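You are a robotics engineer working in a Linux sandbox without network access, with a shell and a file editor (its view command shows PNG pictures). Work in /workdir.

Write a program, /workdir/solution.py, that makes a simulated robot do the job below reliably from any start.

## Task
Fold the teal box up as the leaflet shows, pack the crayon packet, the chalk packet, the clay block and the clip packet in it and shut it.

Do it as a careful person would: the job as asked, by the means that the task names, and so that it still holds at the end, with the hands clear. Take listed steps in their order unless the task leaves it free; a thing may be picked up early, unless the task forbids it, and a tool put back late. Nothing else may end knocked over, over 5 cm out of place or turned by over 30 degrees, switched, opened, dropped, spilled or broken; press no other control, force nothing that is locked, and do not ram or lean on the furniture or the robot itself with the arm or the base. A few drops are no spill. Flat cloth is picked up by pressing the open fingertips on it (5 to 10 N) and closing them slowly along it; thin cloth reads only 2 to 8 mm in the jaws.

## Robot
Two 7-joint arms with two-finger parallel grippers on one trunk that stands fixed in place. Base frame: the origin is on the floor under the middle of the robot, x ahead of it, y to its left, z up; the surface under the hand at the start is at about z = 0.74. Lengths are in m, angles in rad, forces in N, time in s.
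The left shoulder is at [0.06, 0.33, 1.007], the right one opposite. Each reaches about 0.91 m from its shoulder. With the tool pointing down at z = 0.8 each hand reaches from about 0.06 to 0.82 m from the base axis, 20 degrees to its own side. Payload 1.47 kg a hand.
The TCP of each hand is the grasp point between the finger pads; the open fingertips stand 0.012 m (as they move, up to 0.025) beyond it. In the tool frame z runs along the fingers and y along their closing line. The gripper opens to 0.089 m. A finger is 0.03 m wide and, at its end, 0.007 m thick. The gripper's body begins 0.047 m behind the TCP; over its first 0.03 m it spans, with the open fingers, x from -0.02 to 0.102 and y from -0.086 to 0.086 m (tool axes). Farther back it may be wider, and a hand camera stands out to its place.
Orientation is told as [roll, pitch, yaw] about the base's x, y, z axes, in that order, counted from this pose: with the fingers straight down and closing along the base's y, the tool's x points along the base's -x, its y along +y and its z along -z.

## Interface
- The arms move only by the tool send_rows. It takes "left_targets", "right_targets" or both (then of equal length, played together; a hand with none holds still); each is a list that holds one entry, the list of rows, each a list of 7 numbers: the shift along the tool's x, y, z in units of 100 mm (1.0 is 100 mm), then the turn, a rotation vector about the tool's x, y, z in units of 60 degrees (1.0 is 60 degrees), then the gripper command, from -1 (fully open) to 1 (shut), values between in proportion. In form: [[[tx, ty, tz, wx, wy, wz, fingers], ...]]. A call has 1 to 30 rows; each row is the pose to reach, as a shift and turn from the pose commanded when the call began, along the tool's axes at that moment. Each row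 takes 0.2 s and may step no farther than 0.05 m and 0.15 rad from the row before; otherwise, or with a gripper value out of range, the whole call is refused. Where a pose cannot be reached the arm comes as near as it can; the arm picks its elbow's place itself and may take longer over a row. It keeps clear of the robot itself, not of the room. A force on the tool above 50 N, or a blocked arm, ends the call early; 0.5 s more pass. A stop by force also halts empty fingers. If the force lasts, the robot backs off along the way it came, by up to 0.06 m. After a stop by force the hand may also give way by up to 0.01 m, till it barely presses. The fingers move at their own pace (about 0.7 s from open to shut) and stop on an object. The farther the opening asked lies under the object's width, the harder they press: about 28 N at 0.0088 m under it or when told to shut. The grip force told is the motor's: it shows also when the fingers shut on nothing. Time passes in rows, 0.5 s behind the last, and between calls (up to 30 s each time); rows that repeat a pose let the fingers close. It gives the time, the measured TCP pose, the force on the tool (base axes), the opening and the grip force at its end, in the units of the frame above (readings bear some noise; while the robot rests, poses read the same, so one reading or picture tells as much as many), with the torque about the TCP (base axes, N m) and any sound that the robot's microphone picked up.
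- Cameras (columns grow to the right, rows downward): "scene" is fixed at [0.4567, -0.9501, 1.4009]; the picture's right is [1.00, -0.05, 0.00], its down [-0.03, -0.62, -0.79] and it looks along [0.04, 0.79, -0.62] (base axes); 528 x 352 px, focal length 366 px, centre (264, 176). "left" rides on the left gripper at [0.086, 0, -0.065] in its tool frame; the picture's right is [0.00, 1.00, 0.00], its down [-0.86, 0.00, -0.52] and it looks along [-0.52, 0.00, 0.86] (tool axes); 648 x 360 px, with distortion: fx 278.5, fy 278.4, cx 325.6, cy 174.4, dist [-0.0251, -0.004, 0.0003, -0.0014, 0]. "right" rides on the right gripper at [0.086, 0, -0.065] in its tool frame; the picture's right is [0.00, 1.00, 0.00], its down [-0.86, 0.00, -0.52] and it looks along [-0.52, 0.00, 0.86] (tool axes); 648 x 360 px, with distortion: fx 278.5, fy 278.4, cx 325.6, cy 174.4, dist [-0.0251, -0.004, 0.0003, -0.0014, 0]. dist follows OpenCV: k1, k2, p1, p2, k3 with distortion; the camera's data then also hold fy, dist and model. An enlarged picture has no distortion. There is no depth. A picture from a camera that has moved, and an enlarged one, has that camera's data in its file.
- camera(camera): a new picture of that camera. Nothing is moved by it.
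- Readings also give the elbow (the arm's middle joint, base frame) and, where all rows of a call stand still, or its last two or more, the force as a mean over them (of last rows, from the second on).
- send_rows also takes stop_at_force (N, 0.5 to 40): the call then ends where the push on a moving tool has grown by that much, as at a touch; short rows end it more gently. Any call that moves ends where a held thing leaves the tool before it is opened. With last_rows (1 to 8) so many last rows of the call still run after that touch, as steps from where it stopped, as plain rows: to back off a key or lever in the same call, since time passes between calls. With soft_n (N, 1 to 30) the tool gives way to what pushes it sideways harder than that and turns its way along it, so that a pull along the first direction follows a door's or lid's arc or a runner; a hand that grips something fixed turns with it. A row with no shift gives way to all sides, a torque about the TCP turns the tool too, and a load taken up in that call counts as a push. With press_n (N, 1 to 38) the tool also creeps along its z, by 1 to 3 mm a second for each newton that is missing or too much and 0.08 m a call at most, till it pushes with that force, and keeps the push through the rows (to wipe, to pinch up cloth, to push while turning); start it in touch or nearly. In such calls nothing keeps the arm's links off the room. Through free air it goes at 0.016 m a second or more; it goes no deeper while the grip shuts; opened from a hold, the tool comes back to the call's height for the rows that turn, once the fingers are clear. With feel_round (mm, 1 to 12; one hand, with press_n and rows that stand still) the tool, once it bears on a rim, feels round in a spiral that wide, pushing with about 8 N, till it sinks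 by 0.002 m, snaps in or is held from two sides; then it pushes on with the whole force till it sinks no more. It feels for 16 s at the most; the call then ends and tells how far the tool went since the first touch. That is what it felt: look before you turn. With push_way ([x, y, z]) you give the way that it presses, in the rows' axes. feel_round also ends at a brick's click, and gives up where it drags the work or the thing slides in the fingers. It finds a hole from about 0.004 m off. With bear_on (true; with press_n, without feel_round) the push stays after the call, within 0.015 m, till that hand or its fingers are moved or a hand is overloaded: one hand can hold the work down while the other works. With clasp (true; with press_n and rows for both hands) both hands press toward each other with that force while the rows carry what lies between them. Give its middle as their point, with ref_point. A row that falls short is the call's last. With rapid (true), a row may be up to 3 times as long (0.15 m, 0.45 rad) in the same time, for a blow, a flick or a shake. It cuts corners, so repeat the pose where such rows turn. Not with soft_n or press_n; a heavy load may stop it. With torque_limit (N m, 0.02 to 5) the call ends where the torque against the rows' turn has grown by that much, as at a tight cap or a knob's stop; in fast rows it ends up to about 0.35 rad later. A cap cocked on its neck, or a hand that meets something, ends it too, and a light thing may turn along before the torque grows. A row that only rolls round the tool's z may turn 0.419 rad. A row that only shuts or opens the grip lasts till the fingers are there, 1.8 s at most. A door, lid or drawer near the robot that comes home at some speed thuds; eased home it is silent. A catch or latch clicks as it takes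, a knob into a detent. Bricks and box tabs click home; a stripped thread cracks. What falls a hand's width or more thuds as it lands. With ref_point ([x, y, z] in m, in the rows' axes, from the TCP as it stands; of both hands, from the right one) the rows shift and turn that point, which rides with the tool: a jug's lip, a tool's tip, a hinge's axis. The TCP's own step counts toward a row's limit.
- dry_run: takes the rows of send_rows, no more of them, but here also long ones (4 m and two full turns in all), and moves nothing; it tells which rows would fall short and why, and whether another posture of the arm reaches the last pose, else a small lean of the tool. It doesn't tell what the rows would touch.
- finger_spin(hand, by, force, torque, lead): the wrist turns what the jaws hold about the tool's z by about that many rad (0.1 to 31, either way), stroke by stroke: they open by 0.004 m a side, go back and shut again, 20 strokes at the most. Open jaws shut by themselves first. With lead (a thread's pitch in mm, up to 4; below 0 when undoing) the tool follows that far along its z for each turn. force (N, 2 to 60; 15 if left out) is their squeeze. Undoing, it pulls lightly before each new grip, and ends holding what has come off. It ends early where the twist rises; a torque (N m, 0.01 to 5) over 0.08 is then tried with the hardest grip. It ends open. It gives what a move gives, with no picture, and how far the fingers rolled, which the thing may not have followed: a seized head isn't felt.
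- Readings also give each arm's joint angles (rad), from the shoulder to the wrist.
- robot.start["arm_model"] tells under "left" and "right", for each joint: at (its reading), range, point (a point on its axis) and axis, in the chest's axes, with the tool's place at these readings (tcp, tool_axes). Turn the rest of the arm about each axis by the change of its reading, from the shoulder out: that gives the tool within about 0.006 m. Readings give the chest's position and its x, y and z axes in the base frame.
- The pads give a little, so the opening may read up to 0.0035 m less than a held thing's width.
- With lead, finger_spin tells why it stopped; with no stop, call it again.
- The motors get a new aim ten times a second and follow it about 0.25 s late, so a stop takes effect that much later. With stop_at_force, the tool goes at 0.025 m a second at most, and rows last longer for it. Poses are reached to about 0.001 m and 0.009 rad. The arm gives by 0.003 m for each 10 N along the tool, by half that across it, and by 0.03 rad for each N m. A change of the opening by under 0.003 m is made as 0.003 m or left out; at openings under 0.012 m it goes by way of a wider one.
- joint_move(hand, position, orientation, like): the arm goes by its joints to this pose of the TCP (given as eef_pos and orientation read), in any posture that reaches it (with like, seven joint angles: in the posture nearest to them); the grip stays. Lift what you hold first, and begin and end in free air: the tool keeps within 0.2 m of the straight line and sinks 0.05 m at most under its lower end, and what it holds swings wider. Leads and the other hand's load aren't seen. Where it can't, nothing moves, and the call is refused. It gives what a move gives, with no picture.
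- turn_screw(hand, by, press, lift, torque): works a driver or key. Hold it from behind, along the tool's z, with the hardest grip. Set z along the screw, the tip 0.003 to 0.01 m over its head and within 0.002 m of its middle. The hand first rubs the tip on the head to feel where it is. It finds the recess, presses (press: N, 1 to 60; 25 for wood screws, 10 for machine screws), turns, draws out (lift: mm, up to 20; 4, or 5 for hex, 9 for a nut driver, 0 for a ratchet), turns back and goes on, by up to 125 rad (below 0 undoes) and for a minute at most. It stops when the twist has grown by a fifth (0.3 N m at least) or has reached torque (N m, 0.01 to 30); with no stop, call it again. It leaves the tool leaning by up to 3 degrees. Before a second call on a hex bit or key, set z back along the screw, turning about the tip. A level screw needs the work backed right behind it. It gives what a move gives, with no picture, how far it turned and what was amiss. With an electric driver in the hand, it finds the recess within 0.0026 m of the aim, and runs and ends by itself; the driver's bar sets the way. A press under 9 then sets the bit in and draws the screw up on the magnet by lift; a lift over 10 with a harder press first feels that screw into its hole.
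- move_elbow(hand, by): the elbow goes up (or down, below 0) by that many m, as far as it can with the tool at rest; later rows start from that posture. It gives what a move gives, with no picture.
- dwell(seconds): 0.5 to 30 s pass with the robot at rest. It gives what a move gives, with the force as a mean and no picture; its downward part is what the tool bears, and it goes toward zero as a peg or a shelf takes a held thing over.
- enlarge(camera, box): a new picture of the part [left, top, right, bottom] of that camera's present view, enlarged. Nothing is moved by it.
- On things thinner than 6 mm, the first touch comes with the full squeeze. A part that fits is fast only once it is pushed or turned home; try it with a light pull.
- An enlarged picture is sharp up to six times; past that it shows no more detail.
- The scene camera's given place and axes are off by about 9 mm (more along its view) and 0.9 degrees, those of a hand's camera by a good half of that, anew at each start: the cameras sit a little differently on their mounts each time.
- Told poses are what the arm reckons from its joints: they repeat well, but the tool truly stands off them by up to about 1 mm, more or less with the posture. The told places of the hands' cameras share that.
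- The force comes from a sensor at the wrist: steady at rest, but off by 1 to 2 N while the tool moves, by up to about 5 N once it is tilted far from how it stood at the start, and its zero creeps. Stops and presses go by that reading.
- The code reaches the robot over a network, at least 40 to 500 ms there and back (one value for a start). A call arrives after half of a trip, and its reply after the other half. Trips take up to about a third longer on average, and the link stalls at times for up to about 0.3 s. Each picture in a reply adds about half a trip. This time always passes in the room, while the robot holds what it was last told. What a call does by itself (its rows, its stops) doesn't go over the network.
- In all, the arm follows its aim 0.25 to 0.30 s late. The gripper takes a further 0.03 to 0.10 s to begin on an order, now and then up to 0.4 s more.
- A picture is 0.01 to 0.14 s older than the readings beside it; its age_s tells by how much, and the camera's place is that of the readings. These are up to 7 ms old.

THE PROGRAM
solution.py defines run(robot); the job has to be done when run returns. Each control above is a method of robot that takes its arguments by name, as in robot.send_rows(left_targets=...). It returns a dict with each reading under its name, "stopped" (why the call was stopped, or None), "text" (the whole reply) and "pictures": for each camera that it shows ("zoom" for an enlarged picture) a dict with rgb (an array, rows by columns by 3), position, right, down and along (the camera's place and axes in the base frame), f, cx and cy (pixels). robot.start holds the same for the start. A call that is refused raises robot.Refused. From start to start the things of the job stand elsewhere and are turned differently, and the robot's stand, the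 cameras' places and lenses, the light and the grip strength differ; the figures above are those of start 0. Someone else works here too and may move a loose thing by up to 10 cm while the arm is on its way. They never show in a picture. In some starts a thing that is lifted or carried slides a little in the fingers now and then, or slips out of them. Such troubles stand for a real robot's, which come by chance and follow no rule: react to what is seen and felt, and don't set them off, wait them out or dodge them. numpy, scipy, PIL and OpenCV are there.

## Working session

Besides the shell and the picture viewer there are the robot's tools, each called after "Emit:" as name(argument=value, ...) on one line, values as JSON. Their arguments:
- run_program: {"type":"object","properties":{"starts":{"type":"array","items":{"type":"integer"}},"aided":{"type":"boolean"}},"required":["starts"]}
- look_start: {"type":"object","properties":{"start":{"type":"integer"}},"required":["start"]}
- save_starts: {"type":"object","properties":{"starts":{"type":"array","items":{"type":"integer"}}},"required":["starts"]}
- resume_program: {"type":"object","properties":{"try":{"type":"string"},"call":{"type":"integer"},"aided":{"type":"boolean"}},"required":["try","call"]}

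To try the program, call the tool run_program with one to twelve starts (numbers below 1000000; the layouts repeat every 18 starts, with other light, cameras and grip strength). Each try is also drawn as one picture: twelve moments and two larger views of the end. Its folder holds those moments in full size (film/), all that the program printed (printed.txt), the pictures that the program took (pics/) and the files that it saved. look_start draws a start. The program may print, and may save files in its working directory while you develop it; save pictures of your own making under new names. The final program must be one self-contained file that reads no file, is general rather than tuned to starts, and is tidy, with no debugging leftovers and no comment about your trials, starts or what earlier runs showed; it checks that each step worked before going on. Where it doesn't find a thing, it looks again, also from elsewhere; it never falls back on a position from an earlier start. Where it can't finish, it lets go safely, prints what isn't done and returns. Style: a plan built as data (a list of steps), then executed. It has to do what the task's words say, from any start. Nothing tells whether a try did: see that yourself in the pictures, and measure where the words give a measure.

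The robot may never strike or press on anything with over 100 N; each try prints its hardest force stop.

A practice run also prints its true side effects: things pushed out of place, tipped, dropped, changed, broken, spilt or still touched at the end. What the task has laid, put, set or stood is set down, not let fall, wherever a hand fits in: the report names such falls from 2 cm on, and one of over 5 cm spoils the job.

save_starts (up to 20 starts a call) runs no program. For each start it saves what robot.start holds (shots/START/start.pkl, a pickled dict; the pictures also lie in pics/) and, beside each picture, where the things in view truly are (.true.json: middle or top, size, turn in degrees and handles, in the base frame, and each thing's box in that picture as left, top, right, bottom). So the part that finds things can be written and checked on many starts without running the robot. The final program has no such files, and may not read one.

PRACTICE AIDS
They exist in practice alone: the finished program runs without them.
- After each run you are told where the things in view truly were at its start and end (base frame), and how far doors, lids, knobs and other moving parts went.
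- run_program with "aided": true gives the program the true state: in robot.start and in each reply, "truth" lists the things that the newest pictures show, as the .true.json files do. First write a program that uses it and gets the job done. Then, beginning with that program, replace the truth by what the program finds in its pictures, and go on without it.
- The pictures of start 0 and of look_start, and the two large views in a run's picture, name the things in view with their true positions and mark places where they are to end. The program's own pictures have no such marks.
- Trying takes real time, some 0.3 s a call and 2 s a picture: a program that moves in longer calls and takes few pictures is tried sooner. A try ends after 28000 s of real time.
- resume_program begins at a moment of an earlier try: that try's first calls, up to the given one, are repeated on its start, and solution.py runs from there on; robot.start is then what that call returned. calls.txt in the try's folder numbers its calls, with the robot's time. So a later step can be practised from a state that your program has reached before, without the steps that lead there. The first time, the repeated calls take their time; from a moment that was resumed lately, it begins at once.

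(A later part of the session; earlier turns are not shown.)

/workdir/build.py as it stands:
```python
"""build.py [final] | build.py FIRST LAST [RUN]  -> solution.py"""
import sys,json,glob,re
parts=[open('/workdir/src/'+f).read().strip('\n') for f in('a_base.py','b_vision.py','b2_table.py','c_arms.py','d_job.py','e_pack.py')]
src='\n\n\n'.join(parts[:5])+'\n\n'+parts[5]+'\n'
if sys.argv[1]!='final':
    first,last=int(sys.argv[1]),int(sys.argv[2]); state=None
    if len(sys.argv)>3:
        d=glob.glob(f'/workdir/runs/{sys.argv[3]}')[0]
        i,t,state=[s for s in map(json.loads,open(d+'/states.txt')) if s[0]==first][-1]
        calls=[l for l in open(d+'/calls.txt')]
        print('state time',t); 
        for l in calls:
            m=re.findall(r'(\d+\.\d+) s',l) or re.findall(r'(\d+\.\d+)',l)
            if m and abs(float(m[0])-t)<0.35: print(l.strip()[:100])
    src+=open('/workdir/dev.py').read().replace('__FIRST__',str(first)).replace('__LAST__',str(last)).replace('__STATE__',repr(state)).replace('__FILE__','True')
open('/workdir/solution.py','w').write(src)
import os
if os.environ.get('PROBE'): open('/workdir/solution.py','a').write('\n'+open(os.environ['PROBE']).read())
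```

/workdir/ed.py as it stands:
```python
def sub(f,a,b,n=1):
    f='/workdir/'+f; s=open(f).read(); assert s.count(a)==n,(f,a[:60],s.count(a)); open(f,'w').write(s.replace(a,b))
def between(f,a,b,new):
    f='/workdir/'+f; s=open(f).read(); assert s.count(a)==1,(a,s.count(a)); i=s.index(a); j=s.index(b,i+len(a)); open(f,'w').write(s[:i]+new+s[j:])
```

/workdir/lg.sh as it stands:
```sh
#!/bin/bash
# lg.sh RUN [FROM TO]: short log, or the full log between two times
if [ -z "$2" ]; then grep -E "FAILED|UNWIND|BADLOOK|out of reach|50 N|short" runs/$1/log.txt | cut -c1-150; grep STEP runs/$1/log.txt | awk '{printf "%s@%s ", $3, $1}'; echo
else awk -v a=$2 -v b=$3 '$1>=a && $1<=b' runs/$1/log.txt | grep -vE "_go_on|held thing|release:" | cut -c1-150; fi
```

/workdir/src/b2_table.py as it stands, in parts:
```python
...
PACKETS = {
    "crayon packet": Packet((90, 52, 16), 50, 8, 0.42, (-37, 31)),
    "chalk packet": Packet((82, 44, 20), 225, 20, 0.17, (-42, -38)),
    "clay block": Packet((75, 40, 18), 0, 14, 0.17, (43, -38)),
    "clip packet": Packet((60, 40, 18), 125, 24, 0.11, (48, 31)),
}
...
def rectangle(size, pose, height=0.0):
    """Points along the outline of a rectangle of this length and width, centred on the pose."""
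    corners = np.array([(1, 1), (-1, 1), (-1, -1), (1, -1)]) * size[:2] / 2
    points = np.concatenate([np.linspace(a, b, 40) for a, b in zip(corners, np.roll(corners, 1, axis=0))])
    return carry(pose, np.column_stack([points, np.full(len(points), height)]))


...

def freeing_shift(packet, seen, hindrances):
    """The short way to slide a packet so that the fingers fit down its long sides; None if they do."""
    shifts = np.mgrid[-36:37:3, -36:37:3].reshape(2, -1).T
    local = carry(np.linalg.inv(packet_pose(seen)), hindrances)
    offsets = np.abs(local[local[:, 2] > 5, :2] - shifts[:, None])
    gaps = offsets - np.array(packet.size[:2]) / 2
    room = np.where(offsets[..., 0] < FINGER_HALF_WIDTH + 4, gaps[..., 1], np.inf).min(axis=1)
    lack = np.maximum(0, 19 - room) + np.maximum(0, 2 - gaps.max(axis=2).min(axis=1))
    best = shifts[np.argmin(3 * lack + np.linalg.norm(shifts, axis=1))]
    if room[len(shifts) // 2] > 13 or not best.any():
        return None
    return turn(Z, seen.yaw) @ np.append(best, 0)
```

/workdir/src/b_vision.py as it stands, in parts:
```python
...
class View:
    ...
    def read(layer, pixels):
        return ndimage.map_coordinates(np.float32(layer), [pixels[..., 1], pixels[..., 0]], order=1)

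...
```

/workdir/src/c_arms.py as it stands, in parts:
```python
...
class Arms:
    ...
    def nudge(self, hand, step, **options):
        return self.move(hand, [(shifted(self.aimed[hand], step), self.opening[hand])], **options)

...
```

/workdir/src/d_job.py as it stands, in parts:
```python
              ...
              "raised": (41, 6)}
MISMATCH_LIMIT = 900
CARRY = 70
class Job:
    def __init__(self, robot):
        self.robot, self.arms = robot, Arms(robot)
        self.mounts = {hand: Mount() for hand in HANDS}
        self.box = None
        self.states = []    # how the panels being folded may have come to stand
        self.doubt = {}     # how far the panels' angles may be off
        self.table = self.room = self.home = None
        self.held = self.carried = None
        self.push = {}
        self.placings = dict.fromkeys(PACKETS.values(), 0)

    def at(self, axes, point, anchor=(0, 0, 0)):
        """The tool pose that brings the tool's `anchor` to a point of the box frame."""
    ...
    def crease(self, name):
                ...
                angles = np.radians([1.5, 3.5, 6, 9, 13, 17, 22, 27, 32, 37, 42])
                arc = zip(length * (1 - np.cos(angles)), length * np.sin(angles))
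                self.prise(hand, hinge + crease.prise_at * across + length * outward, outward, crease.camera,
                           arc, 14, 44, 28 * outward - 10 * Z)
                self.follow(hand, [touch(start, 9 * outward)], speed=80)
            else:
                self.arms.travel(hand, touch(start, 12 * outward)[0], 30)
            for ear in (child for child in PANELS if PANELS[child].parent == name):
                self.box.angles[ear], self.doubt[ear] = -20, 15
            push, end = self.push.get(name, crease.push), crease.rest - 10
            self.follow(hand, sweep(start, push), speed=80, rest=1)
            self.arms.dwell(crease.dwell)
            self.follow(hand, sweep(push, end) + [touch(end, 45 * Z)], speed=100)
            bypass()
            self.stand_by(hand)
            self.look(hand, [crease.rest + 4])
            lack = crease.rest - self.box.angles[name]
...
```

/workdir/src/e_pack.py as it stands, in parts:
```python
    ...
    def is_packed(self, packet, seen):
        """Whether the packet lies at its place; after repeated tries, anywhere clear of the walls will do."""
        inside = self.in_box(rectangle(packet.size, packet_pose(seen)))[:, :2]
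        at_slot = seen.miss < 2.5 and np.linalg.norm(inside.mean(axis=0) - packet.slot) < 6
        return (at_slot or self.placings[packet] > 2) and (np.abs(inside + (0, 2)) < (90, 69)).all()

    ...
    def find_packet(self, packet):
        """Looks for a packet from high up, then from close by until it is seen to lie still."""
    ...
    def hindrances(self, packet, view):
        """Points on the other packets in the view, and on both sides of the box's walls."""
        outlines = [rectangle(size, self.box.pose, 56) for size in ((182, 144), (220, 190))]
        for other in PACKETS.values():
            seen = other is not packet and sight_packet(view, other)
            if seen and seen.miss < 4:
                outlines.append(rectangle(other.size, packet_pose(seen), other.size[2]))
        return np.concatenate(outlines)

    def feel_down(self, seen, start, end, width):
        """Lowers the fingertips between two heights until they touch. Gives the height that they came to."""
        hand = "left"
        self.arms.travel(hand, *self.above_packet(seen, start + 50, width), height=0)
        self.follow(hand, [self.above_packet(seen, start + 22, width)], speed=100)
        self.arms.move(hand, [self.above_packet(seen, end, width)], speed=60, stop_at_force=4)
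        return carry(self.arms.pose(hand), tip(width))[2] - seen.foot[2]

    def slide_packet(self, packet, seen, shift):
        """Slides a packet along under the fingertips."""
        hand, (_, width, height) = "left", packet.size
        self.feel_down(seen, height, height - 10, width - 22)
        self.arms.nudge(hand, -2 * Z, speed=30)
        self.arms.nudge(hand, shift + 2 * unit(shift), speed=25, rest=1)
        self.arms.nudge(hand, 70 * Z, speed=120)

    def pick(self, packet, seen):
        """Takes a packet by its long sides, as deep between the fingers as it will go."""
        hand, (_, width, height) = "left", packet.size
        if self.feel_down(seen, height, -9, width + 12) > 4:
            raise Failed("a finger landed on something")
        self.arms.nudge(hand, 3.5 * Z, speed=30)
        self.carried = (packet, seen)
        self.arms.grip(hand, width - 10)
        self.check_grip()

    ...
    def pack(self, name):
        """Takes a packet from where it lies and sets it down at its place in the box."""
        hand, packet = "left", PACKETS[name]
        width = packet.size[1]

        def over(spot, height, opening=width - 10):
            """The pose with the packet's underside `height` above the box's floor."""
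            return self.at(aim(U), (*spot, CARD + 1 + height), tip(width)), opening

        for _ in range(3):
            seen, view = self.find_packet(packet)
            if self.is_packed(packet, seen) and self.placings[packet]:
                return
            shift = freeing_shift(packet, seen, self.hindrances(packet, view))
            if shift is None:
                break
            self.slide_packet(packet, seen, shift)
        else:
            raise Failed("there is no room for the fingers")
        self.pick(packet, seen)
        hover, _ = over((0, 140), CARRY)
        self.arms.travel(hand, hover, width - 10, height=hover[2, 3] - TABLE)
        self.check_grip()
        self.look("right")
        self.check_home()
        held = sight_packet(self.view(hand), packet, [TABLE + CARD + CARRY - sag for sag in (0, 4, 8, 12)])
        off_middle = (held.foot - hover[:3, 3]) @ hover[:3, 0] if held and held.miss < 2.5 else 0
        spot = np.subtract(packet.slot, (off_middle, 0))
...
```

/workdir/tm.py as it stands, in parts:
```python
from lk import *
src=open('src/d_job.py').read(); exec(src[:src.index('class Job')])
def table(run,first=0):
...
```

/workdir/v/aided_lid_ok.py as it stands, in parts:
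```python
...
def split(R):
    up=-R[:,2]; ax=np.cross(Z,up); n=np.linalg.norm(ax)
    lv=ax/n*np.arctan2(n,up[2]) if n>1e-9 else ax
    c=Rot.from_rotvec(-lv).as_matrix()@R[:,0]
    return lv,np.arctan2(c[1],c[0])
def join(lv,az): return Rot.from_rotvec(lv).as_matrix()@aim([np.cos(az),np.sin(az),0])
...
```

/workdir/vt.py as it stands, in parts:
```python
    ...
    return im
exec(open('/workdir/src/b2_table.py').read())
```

View /workdir/v/m.png

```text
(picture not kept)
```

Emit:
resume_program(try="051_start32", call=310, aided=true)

```text
start 32: the program ran to its end; ended at 1000 s after 200 calls; force stops 0; side effects: none; picture: runs/057_start32/film.png
truly, at the start (base frame, m): teal box middle [0.499, -0.067, 0.741], turned 160.0 degrees; crayon packet middle [0.492, 0.221, 0.757], turned -8.0 degrees; teal box inside top [0.499, -0.069, 0.743], turned 160.0 degrees; chalk packet middle [0.581, 0.208, 0.759], turned -8.0 degrees; clay block middle [0.511, 0.35, 0.758], turned -8.0 degrees; clip packet middle [0.6, 0.337, 0.758], turned -8.0 degrees; teal box right side middle [0.379, -0.023, 0.741], turned to 0.0 degrees (shut 90.0, open 0.0); teal box back wall middle [0.461, -0.174, 0.741], turned to -0.0 degrees (shut 90.0, open 0.0); teal box front wall middle [0.538, 0.039, 0.741], turned to -0.0 degrees (shut 90.0, open 0.0); teal box right back ear middle [0.34, -0.129, 0.741], turned to 0.0 degrees (shut 90.0, open 0.0); teal box right front ear middle [0.418, 0.082, 0.741], turned to -0.0 degrees (shut 90.0, open 0.0); teal box wall top middle [0.548, 0.067, 0.741], turned to -0.0 degrees (shut 90.0, open 0.0); teal box left side middle [0.62, -0.111, 0.741], turned to 0.0 degrees (shut 90.0, open 0.0); teal box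 inner wall middle [0.558, 0.095, 0.741], turned to -0.0 degrees (shut 90.0, open 0.0); order board middle [0.546, 0.279, 0.744], turned -8.0 degrees; teal box left back ear middle [0.581, -0.217, 0.741], turned to 0.0 degrees (shut 90.0, open 0.0)
truly, at the end (base frame, m): teal box wall top middle [0.491, -0.02, 0.795], turned to 87.3 degrees (shut 90.0, open 0.0); teal box front wall middle [0.491, -0.017, 0.768], turned to 89.5 degrees (shut 90.0, open 0.0); teal box inner wall middle [0.491, -0.024, 0.769], turned to 92.0 degrees (shut 90.0, open 0.0); teal box lid flap middle [0.491, -0.028, 0.766], turned to 85.2 degrees (shut 90.0, open 0.0); teal box lid middle [0.492, -0.111, 0.791], turned to 94.6 degrees (shut 90.0, open 0.0); teal box left side middle [0.593, -0.102, 0.768], turned to 89.8 degrees (shut 90.0, open 0.0); teal box left lid wing middle [0.588, -0.107, 0.77], turned to 92.7 degrees (shut 90.0, open 0.0); teal box right side middle [0.39, -0.105, 0.768], turned to 90.2 degrees (shut 90.0, open 0.0); teal box back wall middle [0.493, -0.191, 0.768], turned to 87.8 degrees (shut 90.0, open 0.0); order board middle [0.546, 0.279, 0.744], turned -8.0 degrees; box leaflet middle [0.798, -0.173, 0.873], turned -92.0 degrees; practice cloth middle [0.66, -0.688, 0.755], its own corners [[0.573, -0.621, 0.76], [0.553, -0.755, 0.742], [0.738, -0.744, 0.752], [0.758, -0.641, 0.741]], 31% lying open
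truly, parts that move: teal box right side turns from 90 (shut) to 0 (open) degrees: 0 at the start, 0 to 90.2 on the way, 90.2 at the end; teal box back wall turns from 90 (shut) to 0 (open) degrees: -0 at the start, -0 to 90.5 on the way, 87.8 at the end; teal box front wall turns from 90 (shut) to 0 (open) degrees: -0 at the start, -0 to 89.5 on the way, 89.5 at the end; teal box right back ear turns from 90 (shut) to 0 (open) degrees: 0 at the start, 0 to 90 on the way, 89.5 at the end; teal box right front ear turns from 90 (shut) to 0 (open) degrees: -0 at the start, -0 to 89.6 on the way, 89.6 at the end; teal box wall top turns from 90 (shut) to 0 (open) degrees: -0 at the start, -0 to 87.4 on the way, 87.3 at the end; teal box left side turns from 90 (shut) to 0 (open) degrees: 0 at the start, 0 to 89.8 on the way, 89.8 at the end; teal box inner wall turns from 90 (shut) to 0 (open) degrees: -0 at the start, -0 to 92 on the way, 92 at the end
Could not pack the crayon packet: a finger landed on something
Could not pack the crayon packet: a finger landed on something
Could not pack the crayon packet: a finger landed on something
Could not pack the crayon packet: a finger landed on something
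Could not pack the crayon packet: a finger landed on something
The box is folded, packed and shut.
```

```bash
cd /workdir && ./lg.sh 057_start32 | head -20; awk '$4=="l"' runs/057_start32/joints.txt | cut -c1-120 | tail -22
```

```text
 657 FAILED 16 Failed('a finger landed on something')
 704 FAILED 16 Failed('a finger landed on something')
 726  UNWIND left -107 -29 122 100 49 65 -3
 745 FAILED 16 Failed('a finger landed on something')
 777 FAILED 16 Failed('a finger landed on something')
 811 FAILED 16 Failed('a finger landed on something')
 898  UNWIND left 100 -42 -95 126 -50 61 -65
16@647 16@678 16@734 16@766 16@800 16@833 17@861 18@890 19@929 20@957 
 822 16 overview:794 l -4 -33 17 137 3 44 12 | tcp 480 229 1090 | elb -56 307 1280 | cam -0 
 833 16 settle:691 l 3 19 25 103 12 51 19 | tcp 564 31 940 | elb 199 300 1269 | cam 0 
 835 16 find_packet:1238 l -3 -33 16 137 3 44 12 | tcp 480 229 1090 | elb -55 310 1281 | cam 0 
 839 16 settle:691 l 8 9 6 127 -2 44 -83 | tcp 515 217 851 | elb 156 311 1288 | cam -99 
 841 16 feel_down:1262 l 8 11 6 127 -2 42 -83 | tcp 515 218 835 | elb 164 310 1285 | cam -99 
 851 16 pack:1323 l 32 19 3 115 -1 46 36 | tcp 490 36 836 | elb 183 250 1266 | cam 1 
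 864 17 find_packet:1238 l 26 -32 -7 137 -19 46 28 | tcp 479 230 1090 | elb -36 384 1284 | cam 0 
 868 17 settle:691 l 32 22 -21 110 10 50 -92 | tcp 583 208 852 | elb 200 264 1261 | cam -99 
 869 17 feel_down:1262 l 32 22 -21 111 11 48 -93 | tcp 582 208 841 | elb 203 262 1259 | cam -99 
 879 17 pack:1323 l 63 22 -30 115 14 47 25 | tcp 490 36 836 | elb 153 207 1262 | cam 1 
 894 18 find_packet:1238 l 59 -38 -33 134 -41 55 44 | tcp 482 229 1090 | elb 10 468 1266 | cam -0 
 898 18 settle:691 l 100 -42 -95 126 -50 61 -65 | tcp 512 349 851 | elb 146 519 1220 | cam -99 
 906 18 settle:694 l 5 6 -8 130 1 44 -102 | tcp 511 350 850 | elb 144 329 1293 | cam -98 
 908 18 feel_down:1262 l 5 7 -8 131 1 42 -102 | tcp 509 349 839 | elb 149 329 1291 | cam -98 
 918 18 pack:1323 l 35 18 -1 116 0 45 34 | tcp 489 39 838 | elb 176 250 1269 | cam 1 
 932 19 find_packet:1238 l 32 -32 -12 136 -23 47 31 | tcp 481 231 1090 | elb -28 398 1283 | cam 0 
 936 19 settle:691 l 31 25 -35 109 18 52 -112 | tcp 602 337 851 | elb 217 271 1253 | cam -99 
 937 19 feel_down:1262 l 30 26 -35 109 19 50 -112 | tcp 600 338 839 | elb 220 270 1250 | cam -98 
 947 19 pack:1323 l 76 26 -46 115 24 50 17 | tcp 488 39 838 | elb 134 183 1255 | cam -0 
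 959 20 settle:691 l 60 22 -41 101 39 60 3 | tcp 565 34 940 | elb 164 220 1263 | cam 1 
 962 20 shut:1360 l 74 25 -46 122 63 45 75 | tcp 488 18 823 | elb 140 189 1256 | cam 91 
1000 20 settle:691 l 62 23 -43 102 40 60 3 | tcp 563 31 940 | elb 162 216 1263 | cam 1 
```

```bash
cd /workdir && ./lg.sh 057_start32 678 850 | grep -E "feel_down|slide_p|SIGHT.*(crayo|chalk)|pick" | cut -c1-100 | head -50
```

```text
 681  SIGHT #6 crayo 521.3 217.1 749.0 y81 m0.5 | -0.7 0.1 0.0 -0.8
 684  SIGHT #7 crayo 521.5 217.2 749.0 y82 m0.8 | -0.5 0.2 0.0 -0.5
 684  SIGHT #7 chalk 581.0 208.2 749.0 y81 m0.5 | -0.0 0.2 0.0 -0.7
 687    feel_down:1263 l 33.7 321.7 46.3 w30.4 F 1 -1 1   iw92 lfe90 rfe90
 689    feel_down:1264 l 34.3 321.6 25.1 w30.0 F 0 -1 2  STOP 
 690    slide_packet:1271 l 34.6 321.5 25.1 w30.4 F -0 -0 5   
 691    slide_packet:1272 l 27.6 322.5 25.1 w30.0 F 2 -0 4   
 692    slide_packet:1273 l 25.8 322.8 93.2 w30.4 F 1 -0 0   
 696  SIGHT #8 crayo 515.0 217.6 749.0 y82 m0.4 | 0.0 -0.4 0.0 -0.4
 700  SIGHT #9 crayo 514.9 217.8 749.0 y82 m0.8 | -0.1 -0.2 0.0 -0.3
 700  SIGHT #9 chalk 581.3 208.0 749.0 y81 m0.6 | 0.3 0.0 0.0 -0.6
 702    feel_down:1263 l 28.1 321.2 46.7 w64.0 F 1 -1 1   
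 704    feel_down:1264 l 27.0 321.0 20.9 w64.0 F -0 -0 1  STOP 
 736  SIGHT #13 crayo 514.7 217.7 749.0 y82 m0.4 | -0.3 -0.3 0.0 -0.4
 740  SIGHT #14 crayo 514.8 217.6 749.0 y82 m0.8 | -0.2 -0.4 0.0 -0.4
 740  SIGHT #14 chalk 581.4 207.8 749.0 y81 m0.6 | 0.4 -0.2 0.0 -0.7
 743    feel_down:1263 l 28.1 320.2 47.1 w64.0 F 1 -1 1   
 745    feel_down:1264 l 27.9 320.4 21.2 w64.0 F 0 -1 2  STOP 
 768  SIGHT #18 crayo 515.0 217.7 749.0 y82 m0.4 | 0.0 -0.3 0.0 -0.1
 772  SIGHT #19 crayo 514.9 217.6 749.0 y82 m0.8 | -0.1 -0.4 0.0 -0.4
 772  SIGHT #19 chalk 581.2 208.0 749.0 y81 m0.7 | 0.2 -0.0 0.0 -0.7
 775    feel_down:1263 l 28.0 321.0 47.5 w64.0 F 1 -1 1   
 777    feel_down:1264 l 27.9 321.1 21.4 w64.0 F 0 -0 2  STOP 
 803  SIGHT #23 crayo 515.0 217.9 749.0 y82 m0.4 | 0.0 -0.1 0.0 -0.4
 806  SIGHT #24 crayo 515.0 217.9 749.0 y82 m0.7 | 0.0 -0.1 0.0 -0.3
 806  SIGHT #24 chalk 581.9 207.9 749.0 y81 m0.9 | 0.9 -0.1 0.0 -0.9
 809    feel_down:1263 l 27.6 321.8 47.0 w64.0 F 1 -0 0   
 811    feel_down:1264 l 27.5 322.5 20.9 w64.0 F 0 -1 1  STOP 
 835  SIGHT #28 crayo 514.8 217.7 749.0 y82 m0.4 | -0.2 -0.3 0.0 -0.5
 839  SIGHT #29 crayo 514.5 218.0 749.0 y82 m0.8 | -0.5 0.0 0.0 -0.4
 839  SIGHT #29 chalk 582.9 207.7 749.0 y81 m0.9 | -0.1 -0.3 0.0 -0.8
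 842    feel_down:1263 l 27.5 321.6 47.3 w64.0 F 0 -1 1   
 844    feel_down:1264 l 27.3 321.8 9.0 w64.0 F 1 -0 1  STOP 
 845    pick:1280 l 27.3 321.6 12.1 w64.0 F 0 -0 1   
 847    pick:1282 l 27.4 321.6 10.0 w52.1 F 0 -1 1   
```

```bash
cd /workdir && python3 - <<'E'
exec(open('ed.py').read())
f='src/b2_table.py'
sub(f,'def freeing_shift(packet, seen, hindrances):','def freeing_shift(packet, seen, hindrances, need):')
sub(f,'so that the fingers fit down its long sides; None if they do.','so that it has the room that fingers `need` at its long sides, or None.')
sub(f,'np.maximum(0, 19 - room)','np.maximum(0, need + 6 - room)')
sub(f,'> 13 or not best','> need or not best')
f='src/e_pack.py'
sub(f,'''[rectangle(size, self.box.pose, 56) for size in ((182, 144), (220, 190))]''','''[rectangle(size, self.box.pose, 56) for size in ((190, 154), (210, 180))]''')
sub(f,'''        if self.feel_down(seen, height, -9, width + 12) > 4:
''','''        if self.feel_down(seen, height, -9, width + 8) > 4:
            self.finger_room[packet] += 3
''')
sub(f,'self.arms.nudge(hand, 3.5 * Z, speed=30)','self.arms.nudge(hand, 3 * Z, speed=30)')
between(f,'        for _ in range(3):\n            seen, view','        self.pick(packet, seen)','''        seen, view = self.find_packet(packet)
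        if self.placings[packet] and self.is_packed(packet, seen):
            return
        for _ in range(3):
            shift = freeing_shift(packet, seen, self.hindrances(packet, view), self.finger_room[packet])
            if shift is None:
                break
            self.slide_packet(packet, seen, shift)
            seen, view = self.find_packet(packet)
''')
sub('src/d_job.py','        self.placings = dict.fromkeys(PACKETS.values(), 0)\n','        self.placings = dict.fromkeys(PACKETS.values(), 0)\n        self.finger_room = dict.fromkeys(PACKETS.values(), 19)\n')
E
sed -n '/^    def sees_box/,/^    def look/p' src/d_job.py | head -3; grep -B1 -A3 BADLOOK runs/051_start20/log.txt | cut -c1-140 | head -20
```

```text
    def sees_box(self, view):
        """Brings the box up to date from a picture, if that shows it well enough."""
        box = self.fit(self.box, view, 16)
   0 STEP 0 find the blank #0
  13  BADLOOK #2 557.9 -107.7 346.2 | -6.1 -6.7 0.2 | e0.63 n272 m2757 
  13  LOOK #2 564.9 -101.0 345.1 | 0.9 0.0 -0.9 | e0.45 n198 m0 
  25  LOOK #5 564.2 -101.6 345.5 | 0.2 -0.6 -0.5 | e0.30 n849 m0 
  35    _play:594 l -20.3 119.6 177.8 w88.8 F -0 -0 -0   
--
 157    release:865 l -43.5 38.4 79.7 w29.7 F -1 0 -0   
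 160  BADLOOK #17 491.5 -115.2 360.7 | 0.5 0.8 -0.3 | e0.43 n202 m933 rfe-20/-9 lfe-20/-5
 160  BADLOOK #17 491.5 -115.2 360.7 | 0.5 0.8 -0.3 | e0.43 n203 m933 rfe-20/-9 lfe-20/-5
 160 FAILED 4 Failed('the box does not look as expected')
 162    let_go:1282 l 19.8 110.0 78.6 w65.7 F -1 0 -0   
 163    let_go:1283 l 19.5 110.3 103.0 w65.7 F -1 0 -0   
--
 505    crease:991 r -91.4 -262.0 79.0 w30.0 F 0 0 0   rw88
 508  BADLOOK #43 493.6 -112.7 361.7 | 0.6 -0.7 -0.3 | e0.84 n101 m1740 rw110/88
 508  LOOK #43 493.7 -112.6 361.7 | 0.7 -0.6 -0.3 | e0.82 n133 m0 rw87/88
 508 FAILED 13 Failed('the right wing stands at only 87 degrees')
 511    let_go:1282 r -14.0 -337.8 158.1 w88.8 F -0 -0 0   
```

```bash
cd /workdir && for r in $(ls runs | grep -E "^0(49|51)"); do python3 - <<E
import json
L=[json.loads(l) for l in open('runs/$r/looks.txt')]
l=[x for x in L if x['step']==4]
if l:
    l=l[min(1,len(l)-1)]
    print('$r',' '.join('%s %.0f/%.0f'%(''.join(w[0] for w in n.split()),l['angles'][n],l['now'].get(n,99)) for n in l['angles'] if 'ear' in n))
E
done; cat ev.py | head -30
```

```text
049_start1 lfe -20/-7 lbe -8/-7 rfe -20/-36 rbe -37/-36
049_start11 lfe -20/-8 lbe -8/-8 rfe -20/-33 rbe -33/-33
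049_start13 lfe -20/-10 lbe -11/-10 rfe -20/-33 rbe -34/-33
049_start16 lfe -20/-8 lbe -9/-8 rfe -20/-20 rbe -21/-20
049_start3 lfe -20/-10 lbe -11/-10 rfe -20/-30 rbe -31/-30
049_start8 lfe -20/-13 lbe -13/-13 rfe -20/-28 rbe -29/-28
051_start18 lfe -20/-13 lbe -14/-13 rfe -17/-17 rbe -18/-17
051_start20 lfe -20/-5 lbe -6/-5 rfe -20/-9 rbe -10/-9
051_start23 lfe -20/-13 lbe -14/-13 rfe -17/-15 rbe -16/-15
051_start26 lfe -20/-7 lbe -8/-7 rfe -20/-13 rbe -13/-13
051_start28 lfe -20/-6 lbe -6/-6 rfe -20/-10 rbe -11/-10
051_start29 lfe -20/-1 lbe -1/-1 rfe -20/-12 rbe -12/-12
051_start31 lfe -20/-8 lbe -9/-8 rfe -20/-20 rbe -21/-20
051_start32 lfe -20/-13 lbe -14/-13 rfe -20/-24 rbe -25/-24
"""ev.py RUN..: refits the logged looks"""
from lk import *
from multiprocessing import Pool
def one(a):
    run,n=a
    l,v=load(run,n)
    if not l['truth'] or l['step'] in (0,None): return None
    ang={**l['angles'],**{k:x for k,x in l['now'].items() if k in l['doubt'] and l['states'] and k in l['states'][0]}}
    if l['step']==20 and l['now'].get('lid',0)>80: ang['flap']=86; ang['back wall']=88
    b=fit_box(Box(np.add(l['truth'],(2,-2,0.5)),ang),[v],l['doubt'],(16,8,4,3),16)
    return run,n,l['step'],l['hand'][0],*(b.place[:2]-l['truth'][:2]),wrapped(b.place[2]-l['truth'][2]),b.error,b.count,mismatch(b,v)
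if __name__=='__main__':
    jobs=[]
    for run in sys.argv[1:]:
        seen={int(m) for m in re.findall(r'LOOK #(\d+)',open(f'runs/{run}/log.txt').read())}
        jobs+=[(run,n) for n in sorted(seen) if n>8]
    R=[r for r in Pool(2).map(one,jobs) if r]
    for hand in 'lr':
      for name,steps in (('flat',(1,2,3)),('ears',(4,5,6,7)),('front',(8,9)),('wings',(10,11,12,13,14)),('lid',(15,16,17,18,19)),('shut',(20,))):
        A=np.array([r[4:] for r in R if r[2] in steps and r[3]==hand])
        if len(A): print(hand,name,len(A),'rms',np.sqrt((A[:,:3]**2).mean(0)),'max',abs(A[:,:3]).max(0),'e',np.percentile(A[:,3],[50,100]),'n',np.percentile(A[:,4],[0,50]),'m',A[:,5].max().round())
    for r in R:
        if r[7]>1.5 or r[9]>500 or max(abs(r[4]),abs(r[5]))>4.5: print(r[:4],np.array(r[4:]))
```

```bash
cd /workdir && python3 - <<'E'
exec(open('ed.py').read())
sub('src/d_job.py','self.doubt[ear] = -20, 15','self.doubt[ear] = -16, 15')
sub('src/d_job.py','MISMATCH_LIMIT = 900','MISMATCH_LIMIT = 1100')
E
python3 build.py 0 21; python3 -m pyflakes solution.py 2>&1 | head
```

```text
python3.13: No module named pyflakes
```

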